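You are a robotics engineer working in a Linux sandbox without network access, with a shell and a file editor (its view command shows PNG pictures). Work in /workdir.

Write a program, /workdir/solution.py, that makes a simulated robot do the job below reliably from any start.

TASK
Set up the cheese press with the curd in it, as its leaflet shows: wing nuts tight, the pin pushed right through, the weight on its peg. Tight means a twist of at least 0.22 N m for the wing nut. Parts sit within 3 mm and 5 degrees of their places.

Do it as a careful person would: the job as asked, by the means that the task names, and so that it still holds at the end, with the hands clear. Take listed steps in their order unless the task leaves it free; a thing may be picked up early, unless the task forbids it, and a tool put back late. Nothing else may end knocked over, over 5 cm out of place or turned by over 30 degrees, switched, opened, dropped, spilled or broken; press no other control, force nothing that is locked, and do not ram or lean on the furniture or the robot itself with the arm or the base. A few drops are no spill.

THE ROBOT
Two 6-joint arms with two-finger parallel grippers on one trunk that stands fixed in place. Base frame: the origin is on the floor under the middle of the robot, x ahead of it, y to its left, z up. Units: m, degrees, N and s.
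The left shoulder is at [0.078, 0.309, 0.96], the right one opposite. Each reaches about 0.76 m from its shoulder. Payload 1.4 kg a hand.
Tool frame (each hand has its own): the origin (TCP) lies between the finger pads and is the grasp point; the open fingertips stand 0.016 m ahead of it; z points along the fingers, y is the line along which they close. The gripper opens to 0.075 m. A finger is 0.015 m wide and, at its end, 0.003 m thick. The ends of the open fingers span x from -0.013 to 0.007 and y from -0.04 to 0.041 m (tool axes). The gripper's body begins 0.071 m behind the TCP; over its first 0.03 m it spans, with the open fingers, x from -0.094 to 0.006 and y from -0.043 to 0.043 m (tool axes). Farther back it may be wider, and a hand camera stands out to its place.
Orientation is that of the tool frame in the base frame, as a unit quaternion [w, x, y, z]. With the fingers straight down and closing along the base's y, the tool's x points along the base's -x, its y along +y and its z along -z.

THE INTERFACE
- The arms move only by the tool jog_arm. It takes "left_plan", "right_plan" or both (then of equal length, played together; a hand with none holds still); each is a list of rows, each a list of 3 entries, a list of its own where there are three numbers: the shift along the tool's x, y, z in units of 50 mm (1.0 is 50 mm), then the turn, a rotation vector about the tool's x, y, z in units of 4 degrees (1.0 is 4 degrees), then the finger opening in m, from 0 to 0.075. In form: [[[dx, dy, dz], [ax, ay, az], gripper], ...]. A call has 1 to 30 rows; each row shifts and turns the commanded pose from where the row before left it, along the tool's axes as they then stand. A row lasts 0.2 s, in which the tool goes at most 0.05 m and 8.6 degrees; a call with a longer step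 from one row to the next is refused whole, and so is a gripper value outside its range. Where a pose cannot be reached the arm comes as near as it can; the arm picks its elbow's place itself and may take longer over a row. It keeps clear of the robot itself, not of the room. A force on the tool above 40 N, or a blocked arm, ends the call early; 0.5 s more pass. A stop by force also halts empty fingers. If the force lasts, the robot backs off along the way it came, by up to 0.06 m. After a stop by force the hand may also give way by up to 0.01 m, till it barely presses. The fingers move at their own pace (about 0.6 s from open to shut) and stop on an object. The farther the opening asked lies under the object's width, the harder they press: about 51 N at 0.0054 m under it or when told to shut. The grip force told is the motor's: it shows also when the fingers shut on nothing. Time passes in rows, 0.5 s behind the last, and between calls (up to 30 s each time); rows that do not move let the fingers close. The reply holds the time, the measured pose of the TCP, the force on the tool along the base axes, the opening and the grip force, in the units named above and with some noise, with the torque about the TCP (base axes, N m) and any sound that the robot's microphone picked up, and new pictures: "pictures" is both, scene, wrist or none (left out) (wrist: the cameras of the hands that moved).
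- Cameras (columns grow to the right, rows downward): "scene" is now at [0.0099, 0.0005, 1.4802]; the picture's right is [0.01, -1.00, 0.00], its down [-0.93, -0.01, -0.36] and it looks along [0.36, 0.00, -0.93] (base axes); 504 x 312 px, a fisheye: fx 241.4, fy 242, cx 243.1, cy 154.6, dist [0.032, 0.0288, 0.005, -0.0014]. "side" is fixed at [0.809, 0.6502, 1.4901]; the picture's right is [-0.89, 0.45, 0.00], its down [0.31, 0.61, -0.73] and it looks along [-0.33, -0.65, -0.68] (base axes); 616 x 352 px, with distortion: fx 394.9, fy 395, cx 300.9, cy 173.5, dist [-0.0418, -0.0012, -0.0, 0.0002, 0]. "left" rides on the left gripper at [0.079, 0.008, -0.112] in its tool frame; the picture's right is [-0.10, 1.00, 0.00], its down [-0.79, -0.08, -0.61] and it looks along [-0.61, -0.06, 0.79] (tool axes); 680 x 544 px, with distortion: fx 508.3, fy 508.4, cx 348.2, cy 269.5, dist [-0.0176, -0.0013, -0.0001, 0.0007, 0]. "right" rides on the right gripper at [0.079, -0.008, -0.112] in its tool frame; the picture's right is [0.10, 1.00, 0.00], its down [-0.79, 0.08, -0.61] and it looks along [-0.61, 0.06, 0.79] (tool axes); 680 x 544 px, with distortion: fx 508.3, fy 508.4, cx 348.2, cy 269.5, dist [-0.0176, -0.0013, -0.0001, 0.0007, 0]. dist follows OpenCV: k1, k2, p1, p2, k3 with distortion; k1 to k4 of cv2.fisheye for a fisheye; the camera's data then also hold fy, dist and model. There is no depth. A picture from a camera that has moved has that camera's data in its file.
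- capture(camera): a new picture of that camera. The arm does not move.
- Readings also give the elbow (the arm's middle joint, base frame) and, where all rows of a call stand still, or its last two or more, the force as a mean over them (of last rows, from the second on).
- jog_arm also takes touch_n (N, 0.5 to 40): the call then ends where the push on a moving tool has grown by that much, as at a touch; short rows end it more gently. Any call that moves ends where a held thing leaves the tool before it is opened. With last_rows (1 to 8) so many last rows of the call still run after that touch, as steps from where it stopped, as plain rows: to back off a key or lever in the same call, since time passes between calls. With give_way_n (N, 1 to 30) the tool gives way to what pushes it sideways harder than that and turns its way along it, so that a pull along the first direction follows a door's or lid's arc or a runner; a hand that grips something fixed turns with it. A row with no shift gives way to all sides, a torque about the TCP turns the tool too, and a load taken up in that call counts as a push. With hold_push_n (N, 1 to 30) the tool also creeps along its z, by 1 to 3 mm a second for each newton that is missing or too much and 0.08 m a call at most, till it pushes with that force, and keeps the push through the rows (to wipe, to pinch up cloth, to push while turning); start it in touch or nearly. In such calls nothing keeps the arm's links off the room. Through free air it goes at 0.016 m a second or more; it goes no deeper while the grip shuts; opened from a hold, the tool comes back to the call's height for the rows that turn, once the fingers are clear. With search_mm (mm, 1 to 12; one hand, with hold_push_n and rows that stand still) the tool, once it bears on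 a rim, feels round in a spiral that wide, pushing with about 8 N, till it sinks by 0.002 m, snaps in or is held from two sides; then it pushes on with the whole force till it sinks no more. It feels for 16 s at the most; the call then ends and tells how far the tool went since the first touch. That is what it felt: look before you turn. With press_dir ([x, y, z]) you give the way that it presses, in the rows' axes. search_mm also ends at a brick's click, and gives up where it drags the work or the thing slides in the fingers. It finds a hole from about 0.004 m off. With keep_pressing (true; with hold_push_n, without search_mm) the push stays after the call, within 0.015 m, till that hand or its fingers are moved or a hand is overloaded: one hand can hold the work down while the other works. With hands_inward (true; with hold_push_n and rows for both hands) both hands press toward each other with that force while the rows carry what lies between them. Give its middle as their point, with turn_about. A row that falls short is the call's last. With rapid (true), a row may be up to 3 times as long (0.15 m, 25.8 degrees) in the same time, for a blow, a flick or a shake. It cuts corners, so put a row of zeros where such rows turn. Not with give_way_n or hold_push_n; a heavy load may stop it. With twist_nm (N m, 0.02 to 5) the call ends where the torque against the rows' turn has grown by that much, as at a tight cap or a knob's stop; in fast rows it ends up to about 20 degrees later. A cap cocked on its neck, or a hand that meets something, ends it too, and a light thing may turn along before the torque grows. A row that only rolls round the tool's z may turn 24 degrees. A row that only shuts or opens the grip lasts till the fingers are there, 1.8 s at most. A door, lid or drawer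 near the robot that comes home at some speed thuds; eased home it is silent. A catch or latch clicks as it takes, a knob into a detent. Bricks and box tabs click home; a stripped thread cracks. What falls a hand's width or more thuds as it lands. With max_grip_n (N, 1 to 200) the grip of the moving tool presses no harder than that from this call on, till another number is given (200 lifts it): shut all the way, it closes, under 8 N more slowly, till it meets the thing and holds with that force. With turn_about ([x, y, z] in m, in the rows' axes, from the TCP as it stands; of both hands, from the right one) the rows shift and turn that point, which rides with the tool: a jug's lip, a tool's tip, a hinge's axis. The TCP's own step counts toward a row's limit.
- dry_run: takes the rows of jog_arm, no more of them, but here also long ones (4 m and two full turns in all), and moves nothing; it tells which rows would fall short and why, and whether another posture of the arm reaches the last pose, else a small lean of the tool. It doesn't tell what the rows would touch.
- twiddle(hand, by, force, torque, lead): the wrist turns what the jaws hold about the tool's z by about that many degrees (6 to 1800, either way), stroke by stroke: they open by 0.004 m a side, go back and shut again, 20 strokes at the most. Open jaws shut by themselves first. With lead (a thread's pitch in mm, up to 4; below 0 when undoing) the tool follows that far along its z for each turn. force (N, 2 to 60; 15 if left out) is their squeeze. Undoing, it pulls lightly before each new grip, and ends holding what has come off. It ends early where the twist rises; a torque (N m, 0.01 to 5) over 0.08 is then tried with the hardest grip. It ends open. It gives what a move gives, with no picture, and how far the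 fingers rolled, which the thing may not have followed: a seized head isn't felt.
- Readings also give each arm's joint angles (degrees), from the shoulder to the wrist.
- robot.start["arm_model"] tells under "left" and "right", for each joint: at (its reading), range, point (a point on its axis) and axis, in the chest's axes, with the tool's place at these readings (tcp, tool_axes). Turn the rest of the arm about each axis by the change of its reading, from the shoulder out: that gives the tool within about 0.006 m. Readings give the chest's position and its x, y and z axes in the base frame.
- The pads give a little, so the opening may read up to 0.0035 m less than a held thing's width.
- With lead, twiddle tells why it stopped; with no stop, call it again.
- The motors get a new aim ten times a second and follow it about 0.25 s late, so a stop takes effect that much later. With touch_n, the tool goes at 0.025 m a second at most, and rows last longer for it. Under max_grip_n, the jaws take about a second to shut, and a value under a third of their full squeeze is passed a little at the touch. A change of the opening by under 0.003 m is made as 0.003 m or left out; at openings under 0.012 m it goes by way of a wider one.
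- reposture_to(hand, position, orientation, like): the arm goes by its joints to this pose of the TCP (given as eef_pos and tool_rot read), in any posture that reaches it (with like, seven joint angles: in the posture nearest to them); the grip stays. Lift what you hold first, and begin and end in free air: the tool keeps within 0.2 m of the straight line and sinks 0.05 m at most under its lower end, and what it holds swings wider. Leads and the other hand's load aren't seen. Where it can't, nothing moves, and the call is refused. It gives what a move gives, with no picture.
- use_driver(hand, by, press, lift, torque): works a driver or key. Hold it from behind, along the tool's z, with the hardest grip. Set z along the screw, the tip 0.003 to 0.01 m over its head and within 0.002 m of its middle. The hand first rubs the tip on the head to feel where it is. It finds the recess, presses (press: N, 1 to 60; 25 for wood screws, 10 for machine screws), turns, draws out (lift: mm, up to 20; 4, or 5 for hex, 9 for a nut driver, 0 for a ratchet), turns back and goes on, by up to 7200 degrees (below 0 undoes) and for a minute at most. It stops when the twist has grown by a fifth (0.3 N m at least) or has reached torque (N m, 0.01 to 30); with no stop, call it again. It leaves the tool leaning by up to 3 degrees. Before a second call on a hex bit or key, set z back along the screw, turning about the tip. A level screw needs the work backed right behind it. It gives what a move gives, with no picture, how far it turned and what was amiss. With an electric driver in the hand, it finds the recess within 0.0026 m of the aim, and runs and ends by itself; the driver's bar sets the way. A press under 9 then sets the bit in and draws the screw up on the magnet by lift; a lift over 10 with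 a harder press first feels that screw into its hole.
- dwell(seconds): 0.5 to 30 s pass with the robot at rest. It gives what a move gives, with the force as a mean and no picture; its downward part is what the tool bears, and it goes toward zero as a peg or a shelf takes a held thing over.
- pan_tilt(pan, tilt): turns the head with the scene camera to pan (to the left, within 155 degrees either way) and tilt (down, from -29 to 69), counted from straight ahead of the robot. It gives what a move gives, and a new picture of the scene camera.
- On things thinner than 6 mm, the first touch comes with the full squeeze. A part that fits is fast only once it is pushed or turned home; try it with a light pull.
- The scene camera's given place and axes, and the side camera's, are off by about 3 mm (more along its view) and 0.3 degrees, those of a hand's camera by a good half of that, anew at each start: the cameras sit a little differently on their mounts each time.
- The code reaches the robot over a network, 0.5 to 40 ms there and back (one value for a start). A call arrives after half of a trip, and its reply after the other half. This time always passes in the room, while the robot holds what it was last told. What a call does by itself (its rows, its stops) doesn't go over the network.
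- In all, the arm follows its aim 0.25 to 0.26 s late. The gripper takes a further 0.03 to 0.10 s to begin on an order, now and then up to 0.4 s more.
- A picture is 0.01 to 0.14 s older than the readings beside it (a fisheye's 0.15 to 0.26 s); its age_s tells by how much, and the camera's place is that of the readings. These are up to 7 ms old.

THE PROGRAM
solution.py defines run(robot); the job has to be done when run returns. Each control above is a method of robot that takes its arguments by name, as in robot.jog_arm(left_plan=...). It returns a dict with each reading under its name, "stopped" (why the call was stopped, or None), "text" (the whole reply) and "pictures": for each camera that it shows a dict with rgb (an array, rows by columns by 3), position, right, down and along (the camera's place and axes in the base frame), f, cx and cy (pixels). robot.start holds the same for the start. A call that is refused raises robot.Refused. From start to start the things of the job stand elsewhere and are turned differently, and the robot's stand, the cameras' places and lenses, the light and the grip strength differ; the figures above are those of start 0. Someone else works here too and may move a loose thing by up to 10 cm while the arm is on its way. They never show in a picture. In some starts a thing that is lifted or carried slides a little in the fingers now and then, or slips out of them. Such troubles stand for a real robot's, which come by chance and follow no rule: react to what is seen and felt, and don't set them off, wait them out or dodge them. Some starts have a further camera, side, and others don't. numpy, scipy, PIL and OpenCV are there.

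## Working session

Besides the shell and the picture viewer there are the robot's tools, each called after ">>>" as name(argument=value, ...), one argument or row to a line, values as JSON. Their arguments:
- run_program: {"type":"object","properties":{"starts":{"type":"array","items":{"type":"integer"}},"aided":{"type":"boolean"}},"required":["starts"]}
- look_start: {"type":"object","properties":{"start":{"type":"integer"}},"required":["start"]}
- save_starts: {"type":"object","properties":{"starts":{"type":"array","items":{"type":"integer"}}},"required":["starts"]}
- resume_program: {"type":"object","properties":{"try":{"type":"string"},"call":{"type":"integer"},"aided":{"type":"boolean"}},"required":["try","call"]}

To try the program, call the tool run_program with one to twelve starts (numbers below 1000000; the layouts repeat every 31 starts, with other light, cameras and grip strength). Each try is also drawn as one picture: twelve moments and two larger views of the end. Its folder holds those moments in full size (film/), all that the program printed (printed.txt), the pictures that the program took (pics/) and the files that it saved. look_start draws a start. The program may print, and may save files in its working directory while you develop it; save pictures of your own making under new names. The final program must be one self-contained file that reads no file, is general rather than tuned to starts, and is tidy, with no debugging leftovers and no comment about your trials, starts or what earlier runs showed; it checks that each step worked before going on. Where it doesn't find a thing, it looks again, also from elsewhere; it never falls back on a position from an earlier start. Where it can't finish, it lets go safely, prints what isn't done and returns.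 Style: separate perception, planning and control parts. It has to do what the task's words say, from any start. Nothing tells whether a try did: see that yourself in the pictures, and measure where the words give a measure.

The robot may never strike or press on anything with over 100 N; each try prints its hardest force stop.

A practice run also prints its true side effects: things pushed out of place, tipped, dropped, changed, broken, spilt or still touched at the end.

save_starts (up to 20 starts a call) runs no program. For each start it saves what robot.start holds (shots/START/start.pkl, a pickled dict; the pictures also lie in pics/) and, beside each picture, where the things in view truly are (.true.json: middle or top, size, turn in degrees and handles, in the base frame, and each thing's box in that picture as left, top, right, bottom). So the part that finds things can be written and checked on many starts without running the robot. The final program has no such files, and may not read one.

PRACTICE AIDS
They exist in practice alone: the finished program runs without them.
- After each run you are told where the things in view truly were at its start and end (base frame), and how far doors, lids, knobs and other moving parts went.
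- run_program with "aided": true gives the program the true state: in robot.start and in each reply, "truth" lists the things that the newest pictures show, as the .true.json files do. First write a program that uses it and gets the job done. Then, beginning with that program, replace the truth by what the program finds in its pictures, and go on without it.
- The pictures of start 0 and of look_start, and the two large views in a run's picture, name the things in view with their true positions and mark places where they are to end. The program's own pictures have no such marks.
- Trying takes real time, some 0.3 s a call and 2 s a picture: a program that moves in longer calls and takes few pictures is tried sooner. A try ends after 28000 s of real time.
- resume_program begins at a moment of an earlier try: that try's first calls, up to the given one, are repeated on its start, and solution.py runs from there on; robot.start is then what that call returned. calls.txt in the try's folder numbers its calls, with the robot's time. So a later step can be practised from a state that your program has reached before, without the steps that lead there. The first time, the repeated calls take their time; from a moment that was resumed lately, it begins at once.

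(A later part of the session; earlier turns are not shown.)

```bash
cd /workdir && export OMP_NUM_THREADS=1 OPENBLAS_NUM_THREADS=1; python - <<'EOF'
import sys; sys.path.insert(0,'/workdir/dev')
from ed import *
sub('10','''Tube(22, 45, 58, "grey", soft=3)], step=2.5, shiny=True),''','''Tube(22, 45, 54.8, "grey"), Tube(16, 54.8, 58, "grey")], step=2.5,
                     shiny=True),''')
cut('26','    def catch','    def fit(self, thing','''    def catch(self, thing, views, seen=None):
        """Fits a thing that may be too far off its guess for its edges alone; tells how well it fits."""
        def score(steps, _):
            poses = thing.stepped(steps)
            return sum(sheet.scores(thing.shape, camera @ poses)[0] for sheet, camera in zip(sheets, cameras))

        def fit_from(guess):
            thing.assume(guess, spread, thing.parent, thing.pivot)
            self.follow(views, [thing], seen, (8, 4, 3))
            return self.fit(thing, views)

        first, spread = thing.local(), thing.error.spread
        found = [(fit_from(first) + 0.03, first)]
        if found[0][0] < 0.6:
            sheets = self.sheets(views, True, thing)
            cameras = [inverse(view.pose()) @ thing.pose(view.postures) @ inverse(thing.local()) for view in views]
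            for width in (1, 1.7, 2.5):
                thing.guess = first
                guess = thing.stepped(climb(score, width * spread, self.rng, 6, 160))
                found.append((fit_from(guess), guess))
        return fit_from(max(found, key=lambda entry: entry[0])[1])

''')
sub('24','FREE, LEVEL = spread_of(4, 8), spread_of([5, 5, 0.05], [0.02, 0.02, 5])','''FREE, LEVEL = spread_of(4, 8), spread_of([5, 5, 0.05], [0.02, 0.02, 5])
LOCATED = spread_of([3, 3, 1.2], [1.5, 1.5, 4])''')
sub('26','''            thing.recentre()
        return fit > 0.4''','''            thing.assume(thing.pose(), LEVEL if thing.kind in FLAT else LOCATED)
        return fit > 0.4''')
cut('80','        def seen(reaches)','        def miss','''        def seen():
            views = [self.rig.look(arm.hand)]
            self.scene.follow(views, [thing.parent, thing] if thing.parent else [thing])
            return self.scene.fit(thing, views) > 0.45 or self.scene.catch(thing, views) > 0.33

''')
sub('80','if not seen((12, 6, 3)):','if not seen():')
sub('80','if not seen((8, 4, 3)):','if not seen():')
sub('80','if not seen((6, 3)) or miss(0) < allowed:','if not seen() or miss(0) < allowed:')
sub('80','''        view = self.rig.look(arm.hand)
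        self.scene.follow([view], [thing], [thing], (12, 6, 3))
        if self.scene.fit(thing, [view]) < 0.3:
''','''        if self.scene.catch(thing, [self.rig.look(arm.hand)], [thing]) < 0.3:
''')
sub('80','''        scene.follow(views, [*scene.all("base"), thing], things, (reach, reach // 2))
''','''        scene.follow(views, [*scene.all("base"), thing], things, (reach, reach // 2))
        for doubted in (*scene.all("base"), thing):
            if scene.fit(doubted, views) < 0.4 and scene.catch(doubted, views, things) < 0.22:
                raise Trouble(f"the {doubted.kind} is not where it should be")
''')
sub('52','FIRM_TWIST = 0.5','FIRM_TWIST = 0.46')
sub('80','self.rig.grip(arm, 0, 45)','self.rig.grip(arm, 0, 200)')
sub('dev/dry.py',"G['Scene'].fit =","G['Scene'].catch = G['Scene'].fit =")
sub('dev/dry.py',"lambda *a: 1;","lambda *a: 1;")
sub('dev/harness.py',"def trace(cls","""_catch = Scene.catch
def _caught(self, thing, views, seen=None):
    if 'job' not in _S: return _catch(self, thing, views, seen)
    before = thing.middle(views[-1].postures); log, _S['log'] = _S.get('log', True), False
    r = _catch(self, thing, views, seen); _S['log'] = log
    _S['n'] += 1; dump((self, views, [thing], seen, ()), f'v{_S["n"]:03d}.pkl')
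    say(f'  v{_S["n"]} catch {thing.kind} {r:.2f} moved', (thing.middle(views[-1].postures) - before) / MM); return r
Scene.catch = _caught
def trace(cls""")
sub('dev/x_lever.py',"checkpoint('left', d=d, hand=arm.hand)\n","""seat.thing = d.thing; checkpoint('left', d=d, hand=arm.hand)
        H.park(); seat = job.seats[11]; arm = job.fetch(seat); d = H.present(arm, seat); checkpoint('pinhover', d=d, hand=arm.hand)
""")
EOF
./build.sh dev/harness.py dev/x_lever.py; python dev/dry.py -v $(ls /workdir/runs/033_start2/ck_* | tail -1) | grep -vE "^[0-9]+ +(sway|stroke|lift)" | cut -c1-150 | tail -22
```

```text
1867 plan plunger left pinch 0 cost 1.3 tilt 16
1877   reach True miss [ 0.   0.1 -0. ]
1878   grip left gap 21.0 force 0.0
1913 == CK 9plunger
1920 inspect lever True at [ 608.7 -322.3  769. ] yaw 79.1 tilt 0.0
1920 plan lever right pinch 8 cost 6.9 tilt 20 -> stage
1927   reach True miss [-0.1  0.  -0. ]
1928   grip right gap 13.0 force 0.0
1950 inspect lever True at [ 464.  -213.5  769. ] yaw 3.1 tilt 0.0
1950 plan lever right pinch 1 cost 3.7 tilt 30
1958   reach True miss [ 0.1 -0.   0. ]
1959   grip right gap 13.0 force 0.0
1967 == CK hover
1980 == CK in
1984 [68.   0.  39.4] [0. 0. 0.]
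1984 == CK left
1998 inspect pin True at [ 318.9 -289.   754.5] yaw 104.7 tilt 104.0
1998 plan pin right pinch 1 cost 7.9 tilt 29
2004   reach True miss [ 0. -0. -0.]
2005   grip right gap 17.6 force 0.0
2015 == CK pinhover
--- 2: t 2015 cpu 5 done 11
```

>>> resume_program(
  try="033_start2",
  call=1000,
)

```text
start 2: the program ran to its end; ended at 2133 s after 183 calls; force stops 0; side effects: press pin is still touched; picture: runs/034_start2/film.png
truly, at the start (base frame, m): cheese press base middle [0.475, 0.031, 0.817], turned 2.0 degrees; whey dish middle [0.524, 0.464, 0.758], turned 95.0 degrees; cheese mould middle [0.442, 0.224, 0.776], turned -3.0 degrees; cheese curd middle [0.389, 0.327, 0.77], turned -45.0 degrees; round follower middle [0.28, 0.191, 0.763], turned -31.0 degrees; press pillar middle [0.369, 0.4, 0.796], turned -106.0 degrees; press pillar middle [0.279, 0.333, 0.796], turned -66.0 degrees; press bridge middle [0.536, -0.339, 0.78], turned 92.0 degrees; press plunger middle [0.597, 0.189, 0.769], turned 9.0 degrees; press lever middle [0.605, -0.324, 0.769], turned 79.0 degrees; pivot pin middle [0.316, -0.29, 0.754], turned -75.0 degrees; iron weight middle [0.326, -0.423, 0.764], turned 152.0 degrees; wing nut middle [0.457, -0.232, 0.759], turned 20.0 degrees; wing nut middle [0.445, -0.376, 0.759], turned -7.0 degrees; curd board middle [0.431, 0.321, 0.753], turned -87.0 degrees; lever board middle [0.472, -0.322, 0.745], turned -88.0 degrees
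truly, at the end (base frame, m): cheese press base middle [0.372, 0.074, 0.817], turned 7.0 degrees; whey dish middle [0.337, 0.072, 0.777], turned 42.0 degrees; cheese mould middle [0.337, 0.073, 0.798], turned -45.0 degrees; round follower middle [0.338, 0.073, 0.828], turned -40.0 degrees; press pillar middle [0.424, 0.081, 0.814], turned -144.0 degrees; press pillar middle [0.249, 0.06, 0.814], turned -132.0 degrees; press bridge middle [0.336, 0.069, 0.89], turned 7.0 degrees; press plunger middle [0.337, 0.07, 0.87], turned 32.0 degrees; press lever middle [0.405, 0.076, 0.915], turned 6.0 degrees; pivot pin middle [0.304, 0.011, 0.915], turned 7.0 degrees; iron weight middle [0.326, -0.423, 0.764], turned 152.0 degrees; wing nut middle [0.25, 0.06, 0.885], turned 136.0 degrees; wing nut middle [0.424, 0.08, 0.885], turned -108.0 degrees; curd board middle [0.431, 0.321, 0.753], turned -87.0 degrees; lever board middle [0.472, -0.322, 0.745], turned -88.0 degrees
hand [-1.9  0.  -0.7][-0.3 -0.4  0.2]
2045     stroke 0 miss [-0.3  0.4  0.2]
2048     scrub
2048   v39 lever fit 0.77/0.81 lift 14.9/22 aside 3.7 tilt 1.1 inhand [-1.9 -0.  -0.9][-0.6 -0.3  0.2]
2053     stroke 12 miss [-0.4  0.8  0.2]
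2053   v40 lever fit 0.78/0.83 lift 33.0/22 aside 0.6 tilt 2.6 inhand [-2.  -0.  -0.7][-0.7 -0.4  0.3]
2056     stroke 8 miss [-0.7 -0.6  0.2]
2056   v41 lever fit 0.76/0.81 lift 29.0/22 aside 1.0 tilt 2.0 inhand [-1.5  0.  -0.7][-0.7 -0.4  0.2]
2059     stroke 8 miss [0.1 0.3 0.2]
2059   v42 lever fit 0.75/0.83 lift 29.4/22 aside 0.2 tilt 1.6 inhand [-1.7  0.  -0.6][-0.7 -0.4  0.2]
2062     stroke 0 miss [-0.5  0.1  0.2]
2065     scrub
2065   v43 lever fit 0.77/0.80 lift 17.9/22 aside 3.7 tilt 1.0 inhand [-1.8  0.  -0.8][-1.  -0.2  0.3]
2069     stroke 12 miss [ 0.6 -0.2 -0.1]
2069   v44 lever fit 0.73/0.82 lift 32.2/22 aside 0.6 tilt 2.4 inhand [-1.5  0.  -0.9][-0.8 -0.4  0.2]
2072     stroke 8 miss [-0.3  0.1 -0.1]
2072   v45 lever fit 0.76/0.83 lift 28.5/22 aside 0.1 tilt 1.4 inhand [-1.6  0.  -0.6][-0.7 -0.4  0.2]
2075     stroke 0 miss [-0.7  0.2 -0.6]
2078     scrub
2078   v46 lever fit 0.76/0.78 lift 17.3/22 aside 2.2 tilt 0.9 inhand [-1.6  0.  -0.8][-0.5 -0.3  0.2]
2083     sway force [-1.7  0.8 -1.6]
2083   v47 lever fit 0.76/0.81 lift 0.6/22 aside 0.6 tilt 0.8 inhand [-1.6  0.  -1.5][-0.6  0.4  0.2]
2085 == CK in call 1151 cpu 30
2089   v48 lever fit 0.68/0.38 lift 0.4/22 aside 1.3 tilt 1.2 inhand [ 1.1 -0.4 -1.1][ 0.9  0.9 -0.8]
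2089   v49 lever fit 0.78/0.80 lift 2.0/22 aside 1.0 tilt 2.8 inhand [ 0.8 -0.4 -2.9][ 0.8  2.7 -0.7]
2089 [67.8 -0.3 36.6] [ 0.8  2.7 -0.7]
2091 == CK left call 1159 cpu 31
2105   v50 pin fit 0.69/0.71 moved [ 0. -0. -0.]
2105 inspect pin True at [ 319.8 -288.9  754.4] yaw 104.9 tilt 104.7
2105 plan pin right pinch 1 cost 9.3 tilt 15
2109   v51 pin fit 0.68 moved [ 0.3  0.1 -1.1]
2112     stroke 28 miss [-4.5 -3.6 -3.9]
2112   v52 pin fit 0.65 moved [ 1.4  0.8 -0.9]
2114     stroke 28 miss [ 0.3 -0.7  0.6]
2114   v53 pin fit 0.65 moved [-0.4 -0.4  0.7]
2117     stroke 0 miss [-2.3 -0.  -0.7]
2117   v54 pin fit 0.71 moved [ 0.8 -0.   0.3]
2117   reach True miss [2.  0.7 0.2]
2119   grip right gap 17.2 force 21.6
2121   v55 catch pin 0.74 moved [-0.8  0.5 -1.5]
2125   v56 pin fit 0.64 lift 55.4/37 aside 9.0 tilt 0.7 inhand [ 0.9  0.7 -0.6][0.8 0.7 0.3]
2131   v57 pin fit 0.37/0.59 lift 47.7/37 aside 6.5 tilt 1.0 inhand [ 1.9  0.6 -2.4][ 1.1  1.2 -0.1]
2133 == CK pinhover call 1183 cpu 35
```

```bash
cd /workdir && export OMP_NUM_THREADS=1; grep -vE "stroke" runs/034_start2/printed.txt | cut -c1-125 | head -52; S=410 N=4 AT="(-60,0,10)" python dev/hv.py 034 49:110 && cp tmp/a.png tmp/b.png && S=410 AT="(0,0,-40)" python dev/hv.py 034 57:40 && python -c "
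import cv2,numpy as np
cv2.imwrite('/workdir/tmp/a.png',np.hstack([cv2.imread('/workdir/tmp/b.png'),cv2.imread('/workdir/tmp/a.png')]))"
```

```text
resume /workdir/runs/033_start2/ck_1858.2_8nut.pkl 1858.2 off 0.4 mm
1868   v1 plunger fit 0.63/0.68 moved [ 0.2 -0.   0. ]
1868 inspect plunger True at [598.8 191.7 769.9] yaw -0.1 tilt 0.3
1868 plan plunger left pinch 0 cost 2.2 tilt 15
1873   v2 plunger fit 0.64 moved [-0.4  2.2  0.2]
1875   v3 plunger fit 0.71 moved [ 1.2 -0.5 -0.8]
1878   v4 plunger fit 0.70 moved [-0.1  0.   0.2]
1880   v5 plunger fit 0.70 moved [-0.2  0.1  0.1]
1883   v6 plunger fit 0.67 moved [ 0.9 -0.1 -0.8]
1887   v7 plunger fit 0.70 moved [-0.8  0.1  0.6]
1890   v8 plunger fit 0.67 moved [ 1.  -0.2 -0.9]
1894   v9 plunger fit 0.69 moved [-0.8  0.2  0.9]
1897   v10 plunger fit 0.67 moved [ 0.6 -0.1 -0.7]
1902   v11 plunger fit 0.70 moved [-0.8  0.1  0.8]
1904   v12 plunger fit 0.61 moved [-0.6  0.4 -0.1]
1904   reach True miss [ 1.7 -1.3  1.5]
1906   grip left gap 21.2 force 22.0
1908   v13 catch plunger 0.68 moved [ 3.2  0.  -0.1]
1912   v14 plunger fit 0.65 lift 56.4/35 aside 3.7 tilt 1.2 inhand [-0.7  0.1  1. ][-0.8 -1.5  0.4]
1918   v15 plunger fit 0.65/0.62 lift 50.2/35 aside 0.7 tilt 0.3 inhand [-1.   0.1  1.3][-0.8 -1.2  0.4]
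1921   v16 plunger fit 0.66/0.57 lift 44.6/35 aside 0.1 tilt 2.0 inhand [-1.2  0.1  1.7][-0.8 -1.2  0.4]
1924   v17 plunger fit 0.65/0.56 lift 41.3/35 aside 1.0 tilt 1.6 inhand [-1.2  0.1  1.7][-0.8 -1.1  0.3]
1930     scrub
1930   v18 plunger fit 0.65/0.52 lift 31.3/35 aside 1.0 tilt 1.1 inhand [-1.   0.1  1.7][-0.6 -1.9  0.2]
1934     sway force [ 0.4 -0.9 -1. ]
1934   v19 plunger fit 0.59/0.43 lift 22.6/35 aside 0.9 tilt 0.3 inhand [-1.   0.1  1.6][-0.9 -1.6  0.4]
1939     sway force [-0.1  1.3  0.3]
1939   v20 plunger fit 0.50/0.43 lift -0.4/35 aside 0.8 tilt 0.2 inhand [-1.2  0.   2. ][-1.1 -1.3  0.5]
1950 == CK 9plunger call 1059 cpu 11
1958   v21 lever fit 0.85/0.82 moved [ 0.3 -0.1  0. ]
1958 inspect lever True at [ 608.9 -322.1  769. ] yaw 79.1 tilt 0.0
1958 plan lever right pinch 8 cost 7.0 tilt 20 -> stage
1964   v22 lever fit 0.81 moved [-0.4 -0.3 -0.2]
1966   v23 lever fit 0.81 moved [0.  0.4 0.1]
1969   v24 lever fit 0.79 moved [ 0.2 -0.4  0.1]
1969   reach True miss [ 0.5 -0.2 -0.7]
1971   grip right gap 13.2 force 25.5
1973   v25 catch lever 0.79 moved [-1.6 -0.3 -1.1]
1979   v26 lever fit 0.72 moved [ 0.9 -0.6  0.5]
1995   v27 lever fit 0.83/0.78 moved [ 0.1 -0.  -0. ]
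1995 inspect lever True at [422.6 -54.5 759. ] yaw -0.4 tilt 0.0
1995 plan lever left pinch 1 cost 2.0 tilt 15
2004   v28 lever fit 0.77 moved [-0.9 -1.  -0.5]
2006   v29 lever fit 0.76 moved [-0.1  0.  -0.2]
2009   v30 lever fit 0.78 moved [0.2 0.  0.2]
2009   reach True miss [-0.1  0.9  0.1]
2011   grip left gap 13.6 force 24.3
2014   v31 catch lever 0.78 moved [-0.1  1.3 -0.7]
2016   v32 lever fit 0.76 lift 50.2/22 aside 2.4 tilt 0.2 inhand [ 0.  -0.1  0.2][ 0.6  0.8 -0.1]
2022   v33 lever fit 0.73/0.83 lift 35.5/22 aside 3.4 tilt 0.7 inhand [-2.   0.  -0.9][-0.4 -0.2  0.1]
2024 == CK hover call 1101 cpu 20
2026   v34 lever fit 0.75/0.83 lift 31.0/22 aside 2.4 tilt 3.2 inhand [-1.6  0.  -0.6][-0.4 -0.4  0.1]
```

View /workdir/tmp/a.png

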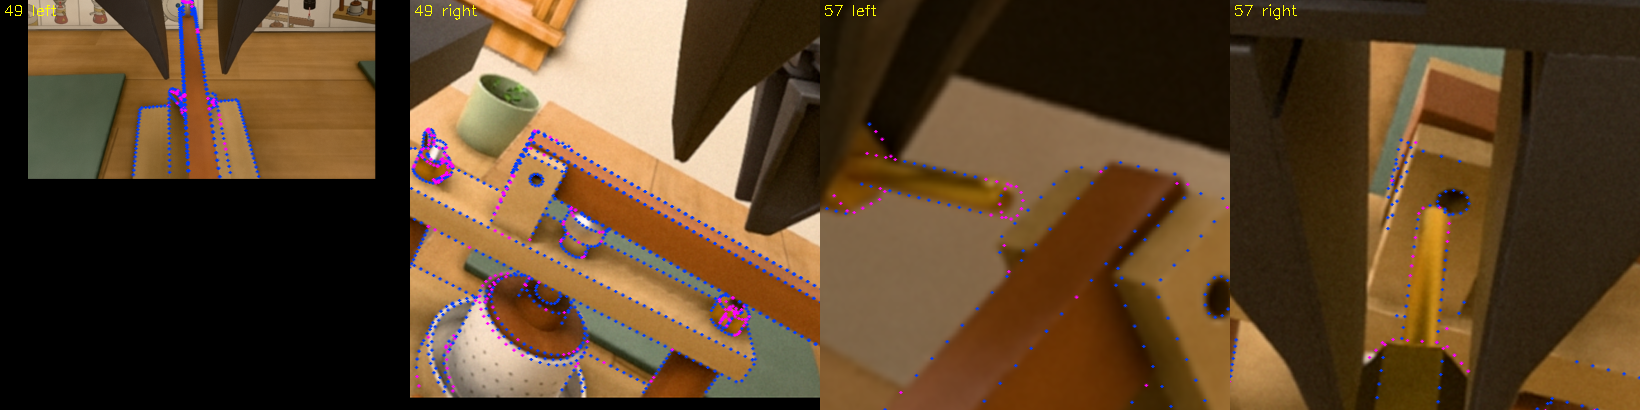

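```bash
cd /workdir && export OMP_NUM_THREADS=1; RAW=1 S=400 N=3 AT="(0,0,-30)" python dev/hv.py 034 50:14 55:14 && cp tmp/a.png tmp/b.png && RAW=1 S=400 N=3 AT="(-103,0,11)" python dev/hv.py 034 21:16 26:16 && python -c "
import cv2,numpy as np
cv2.imwrite('/workdir/tmp/a.png',np.vstack([cv2.imread('/workdir/tmp/b.png'),cv2.imread('/workdir/tmp/a.png')]))"
```

```text
(no output)
```

View /workdir/tmp/a.png

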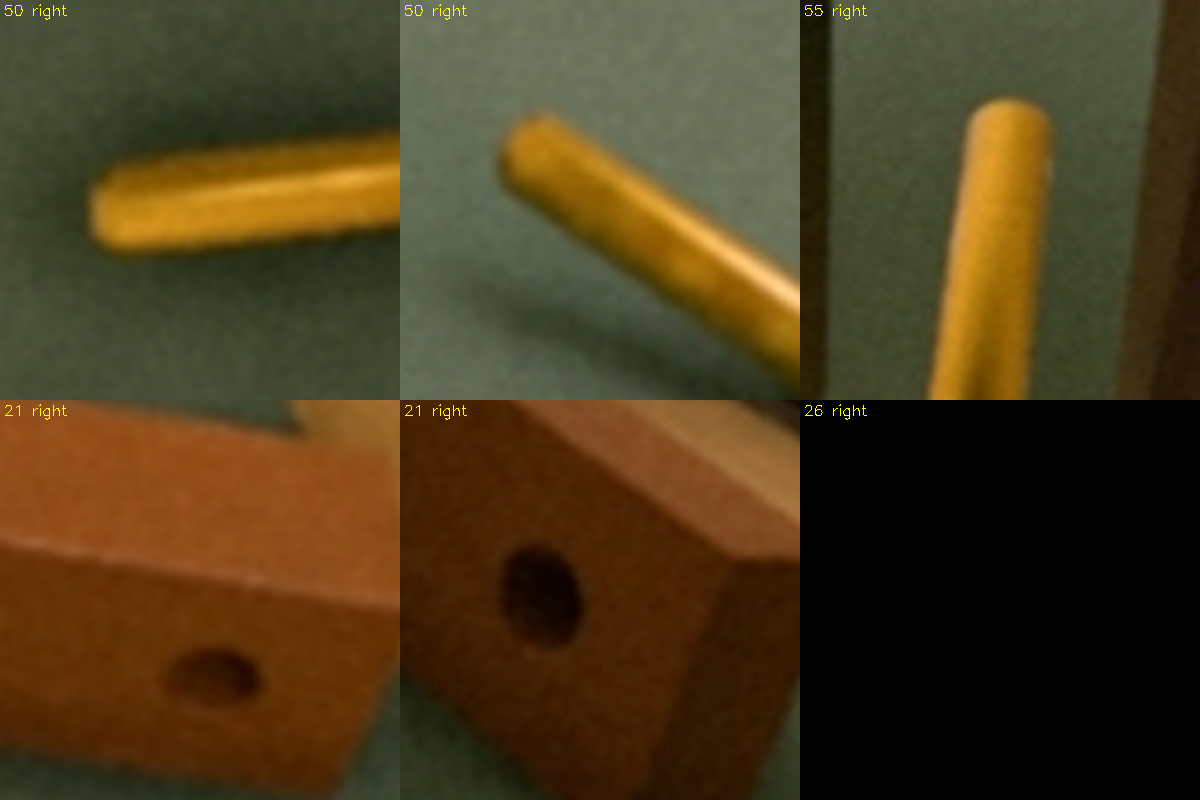

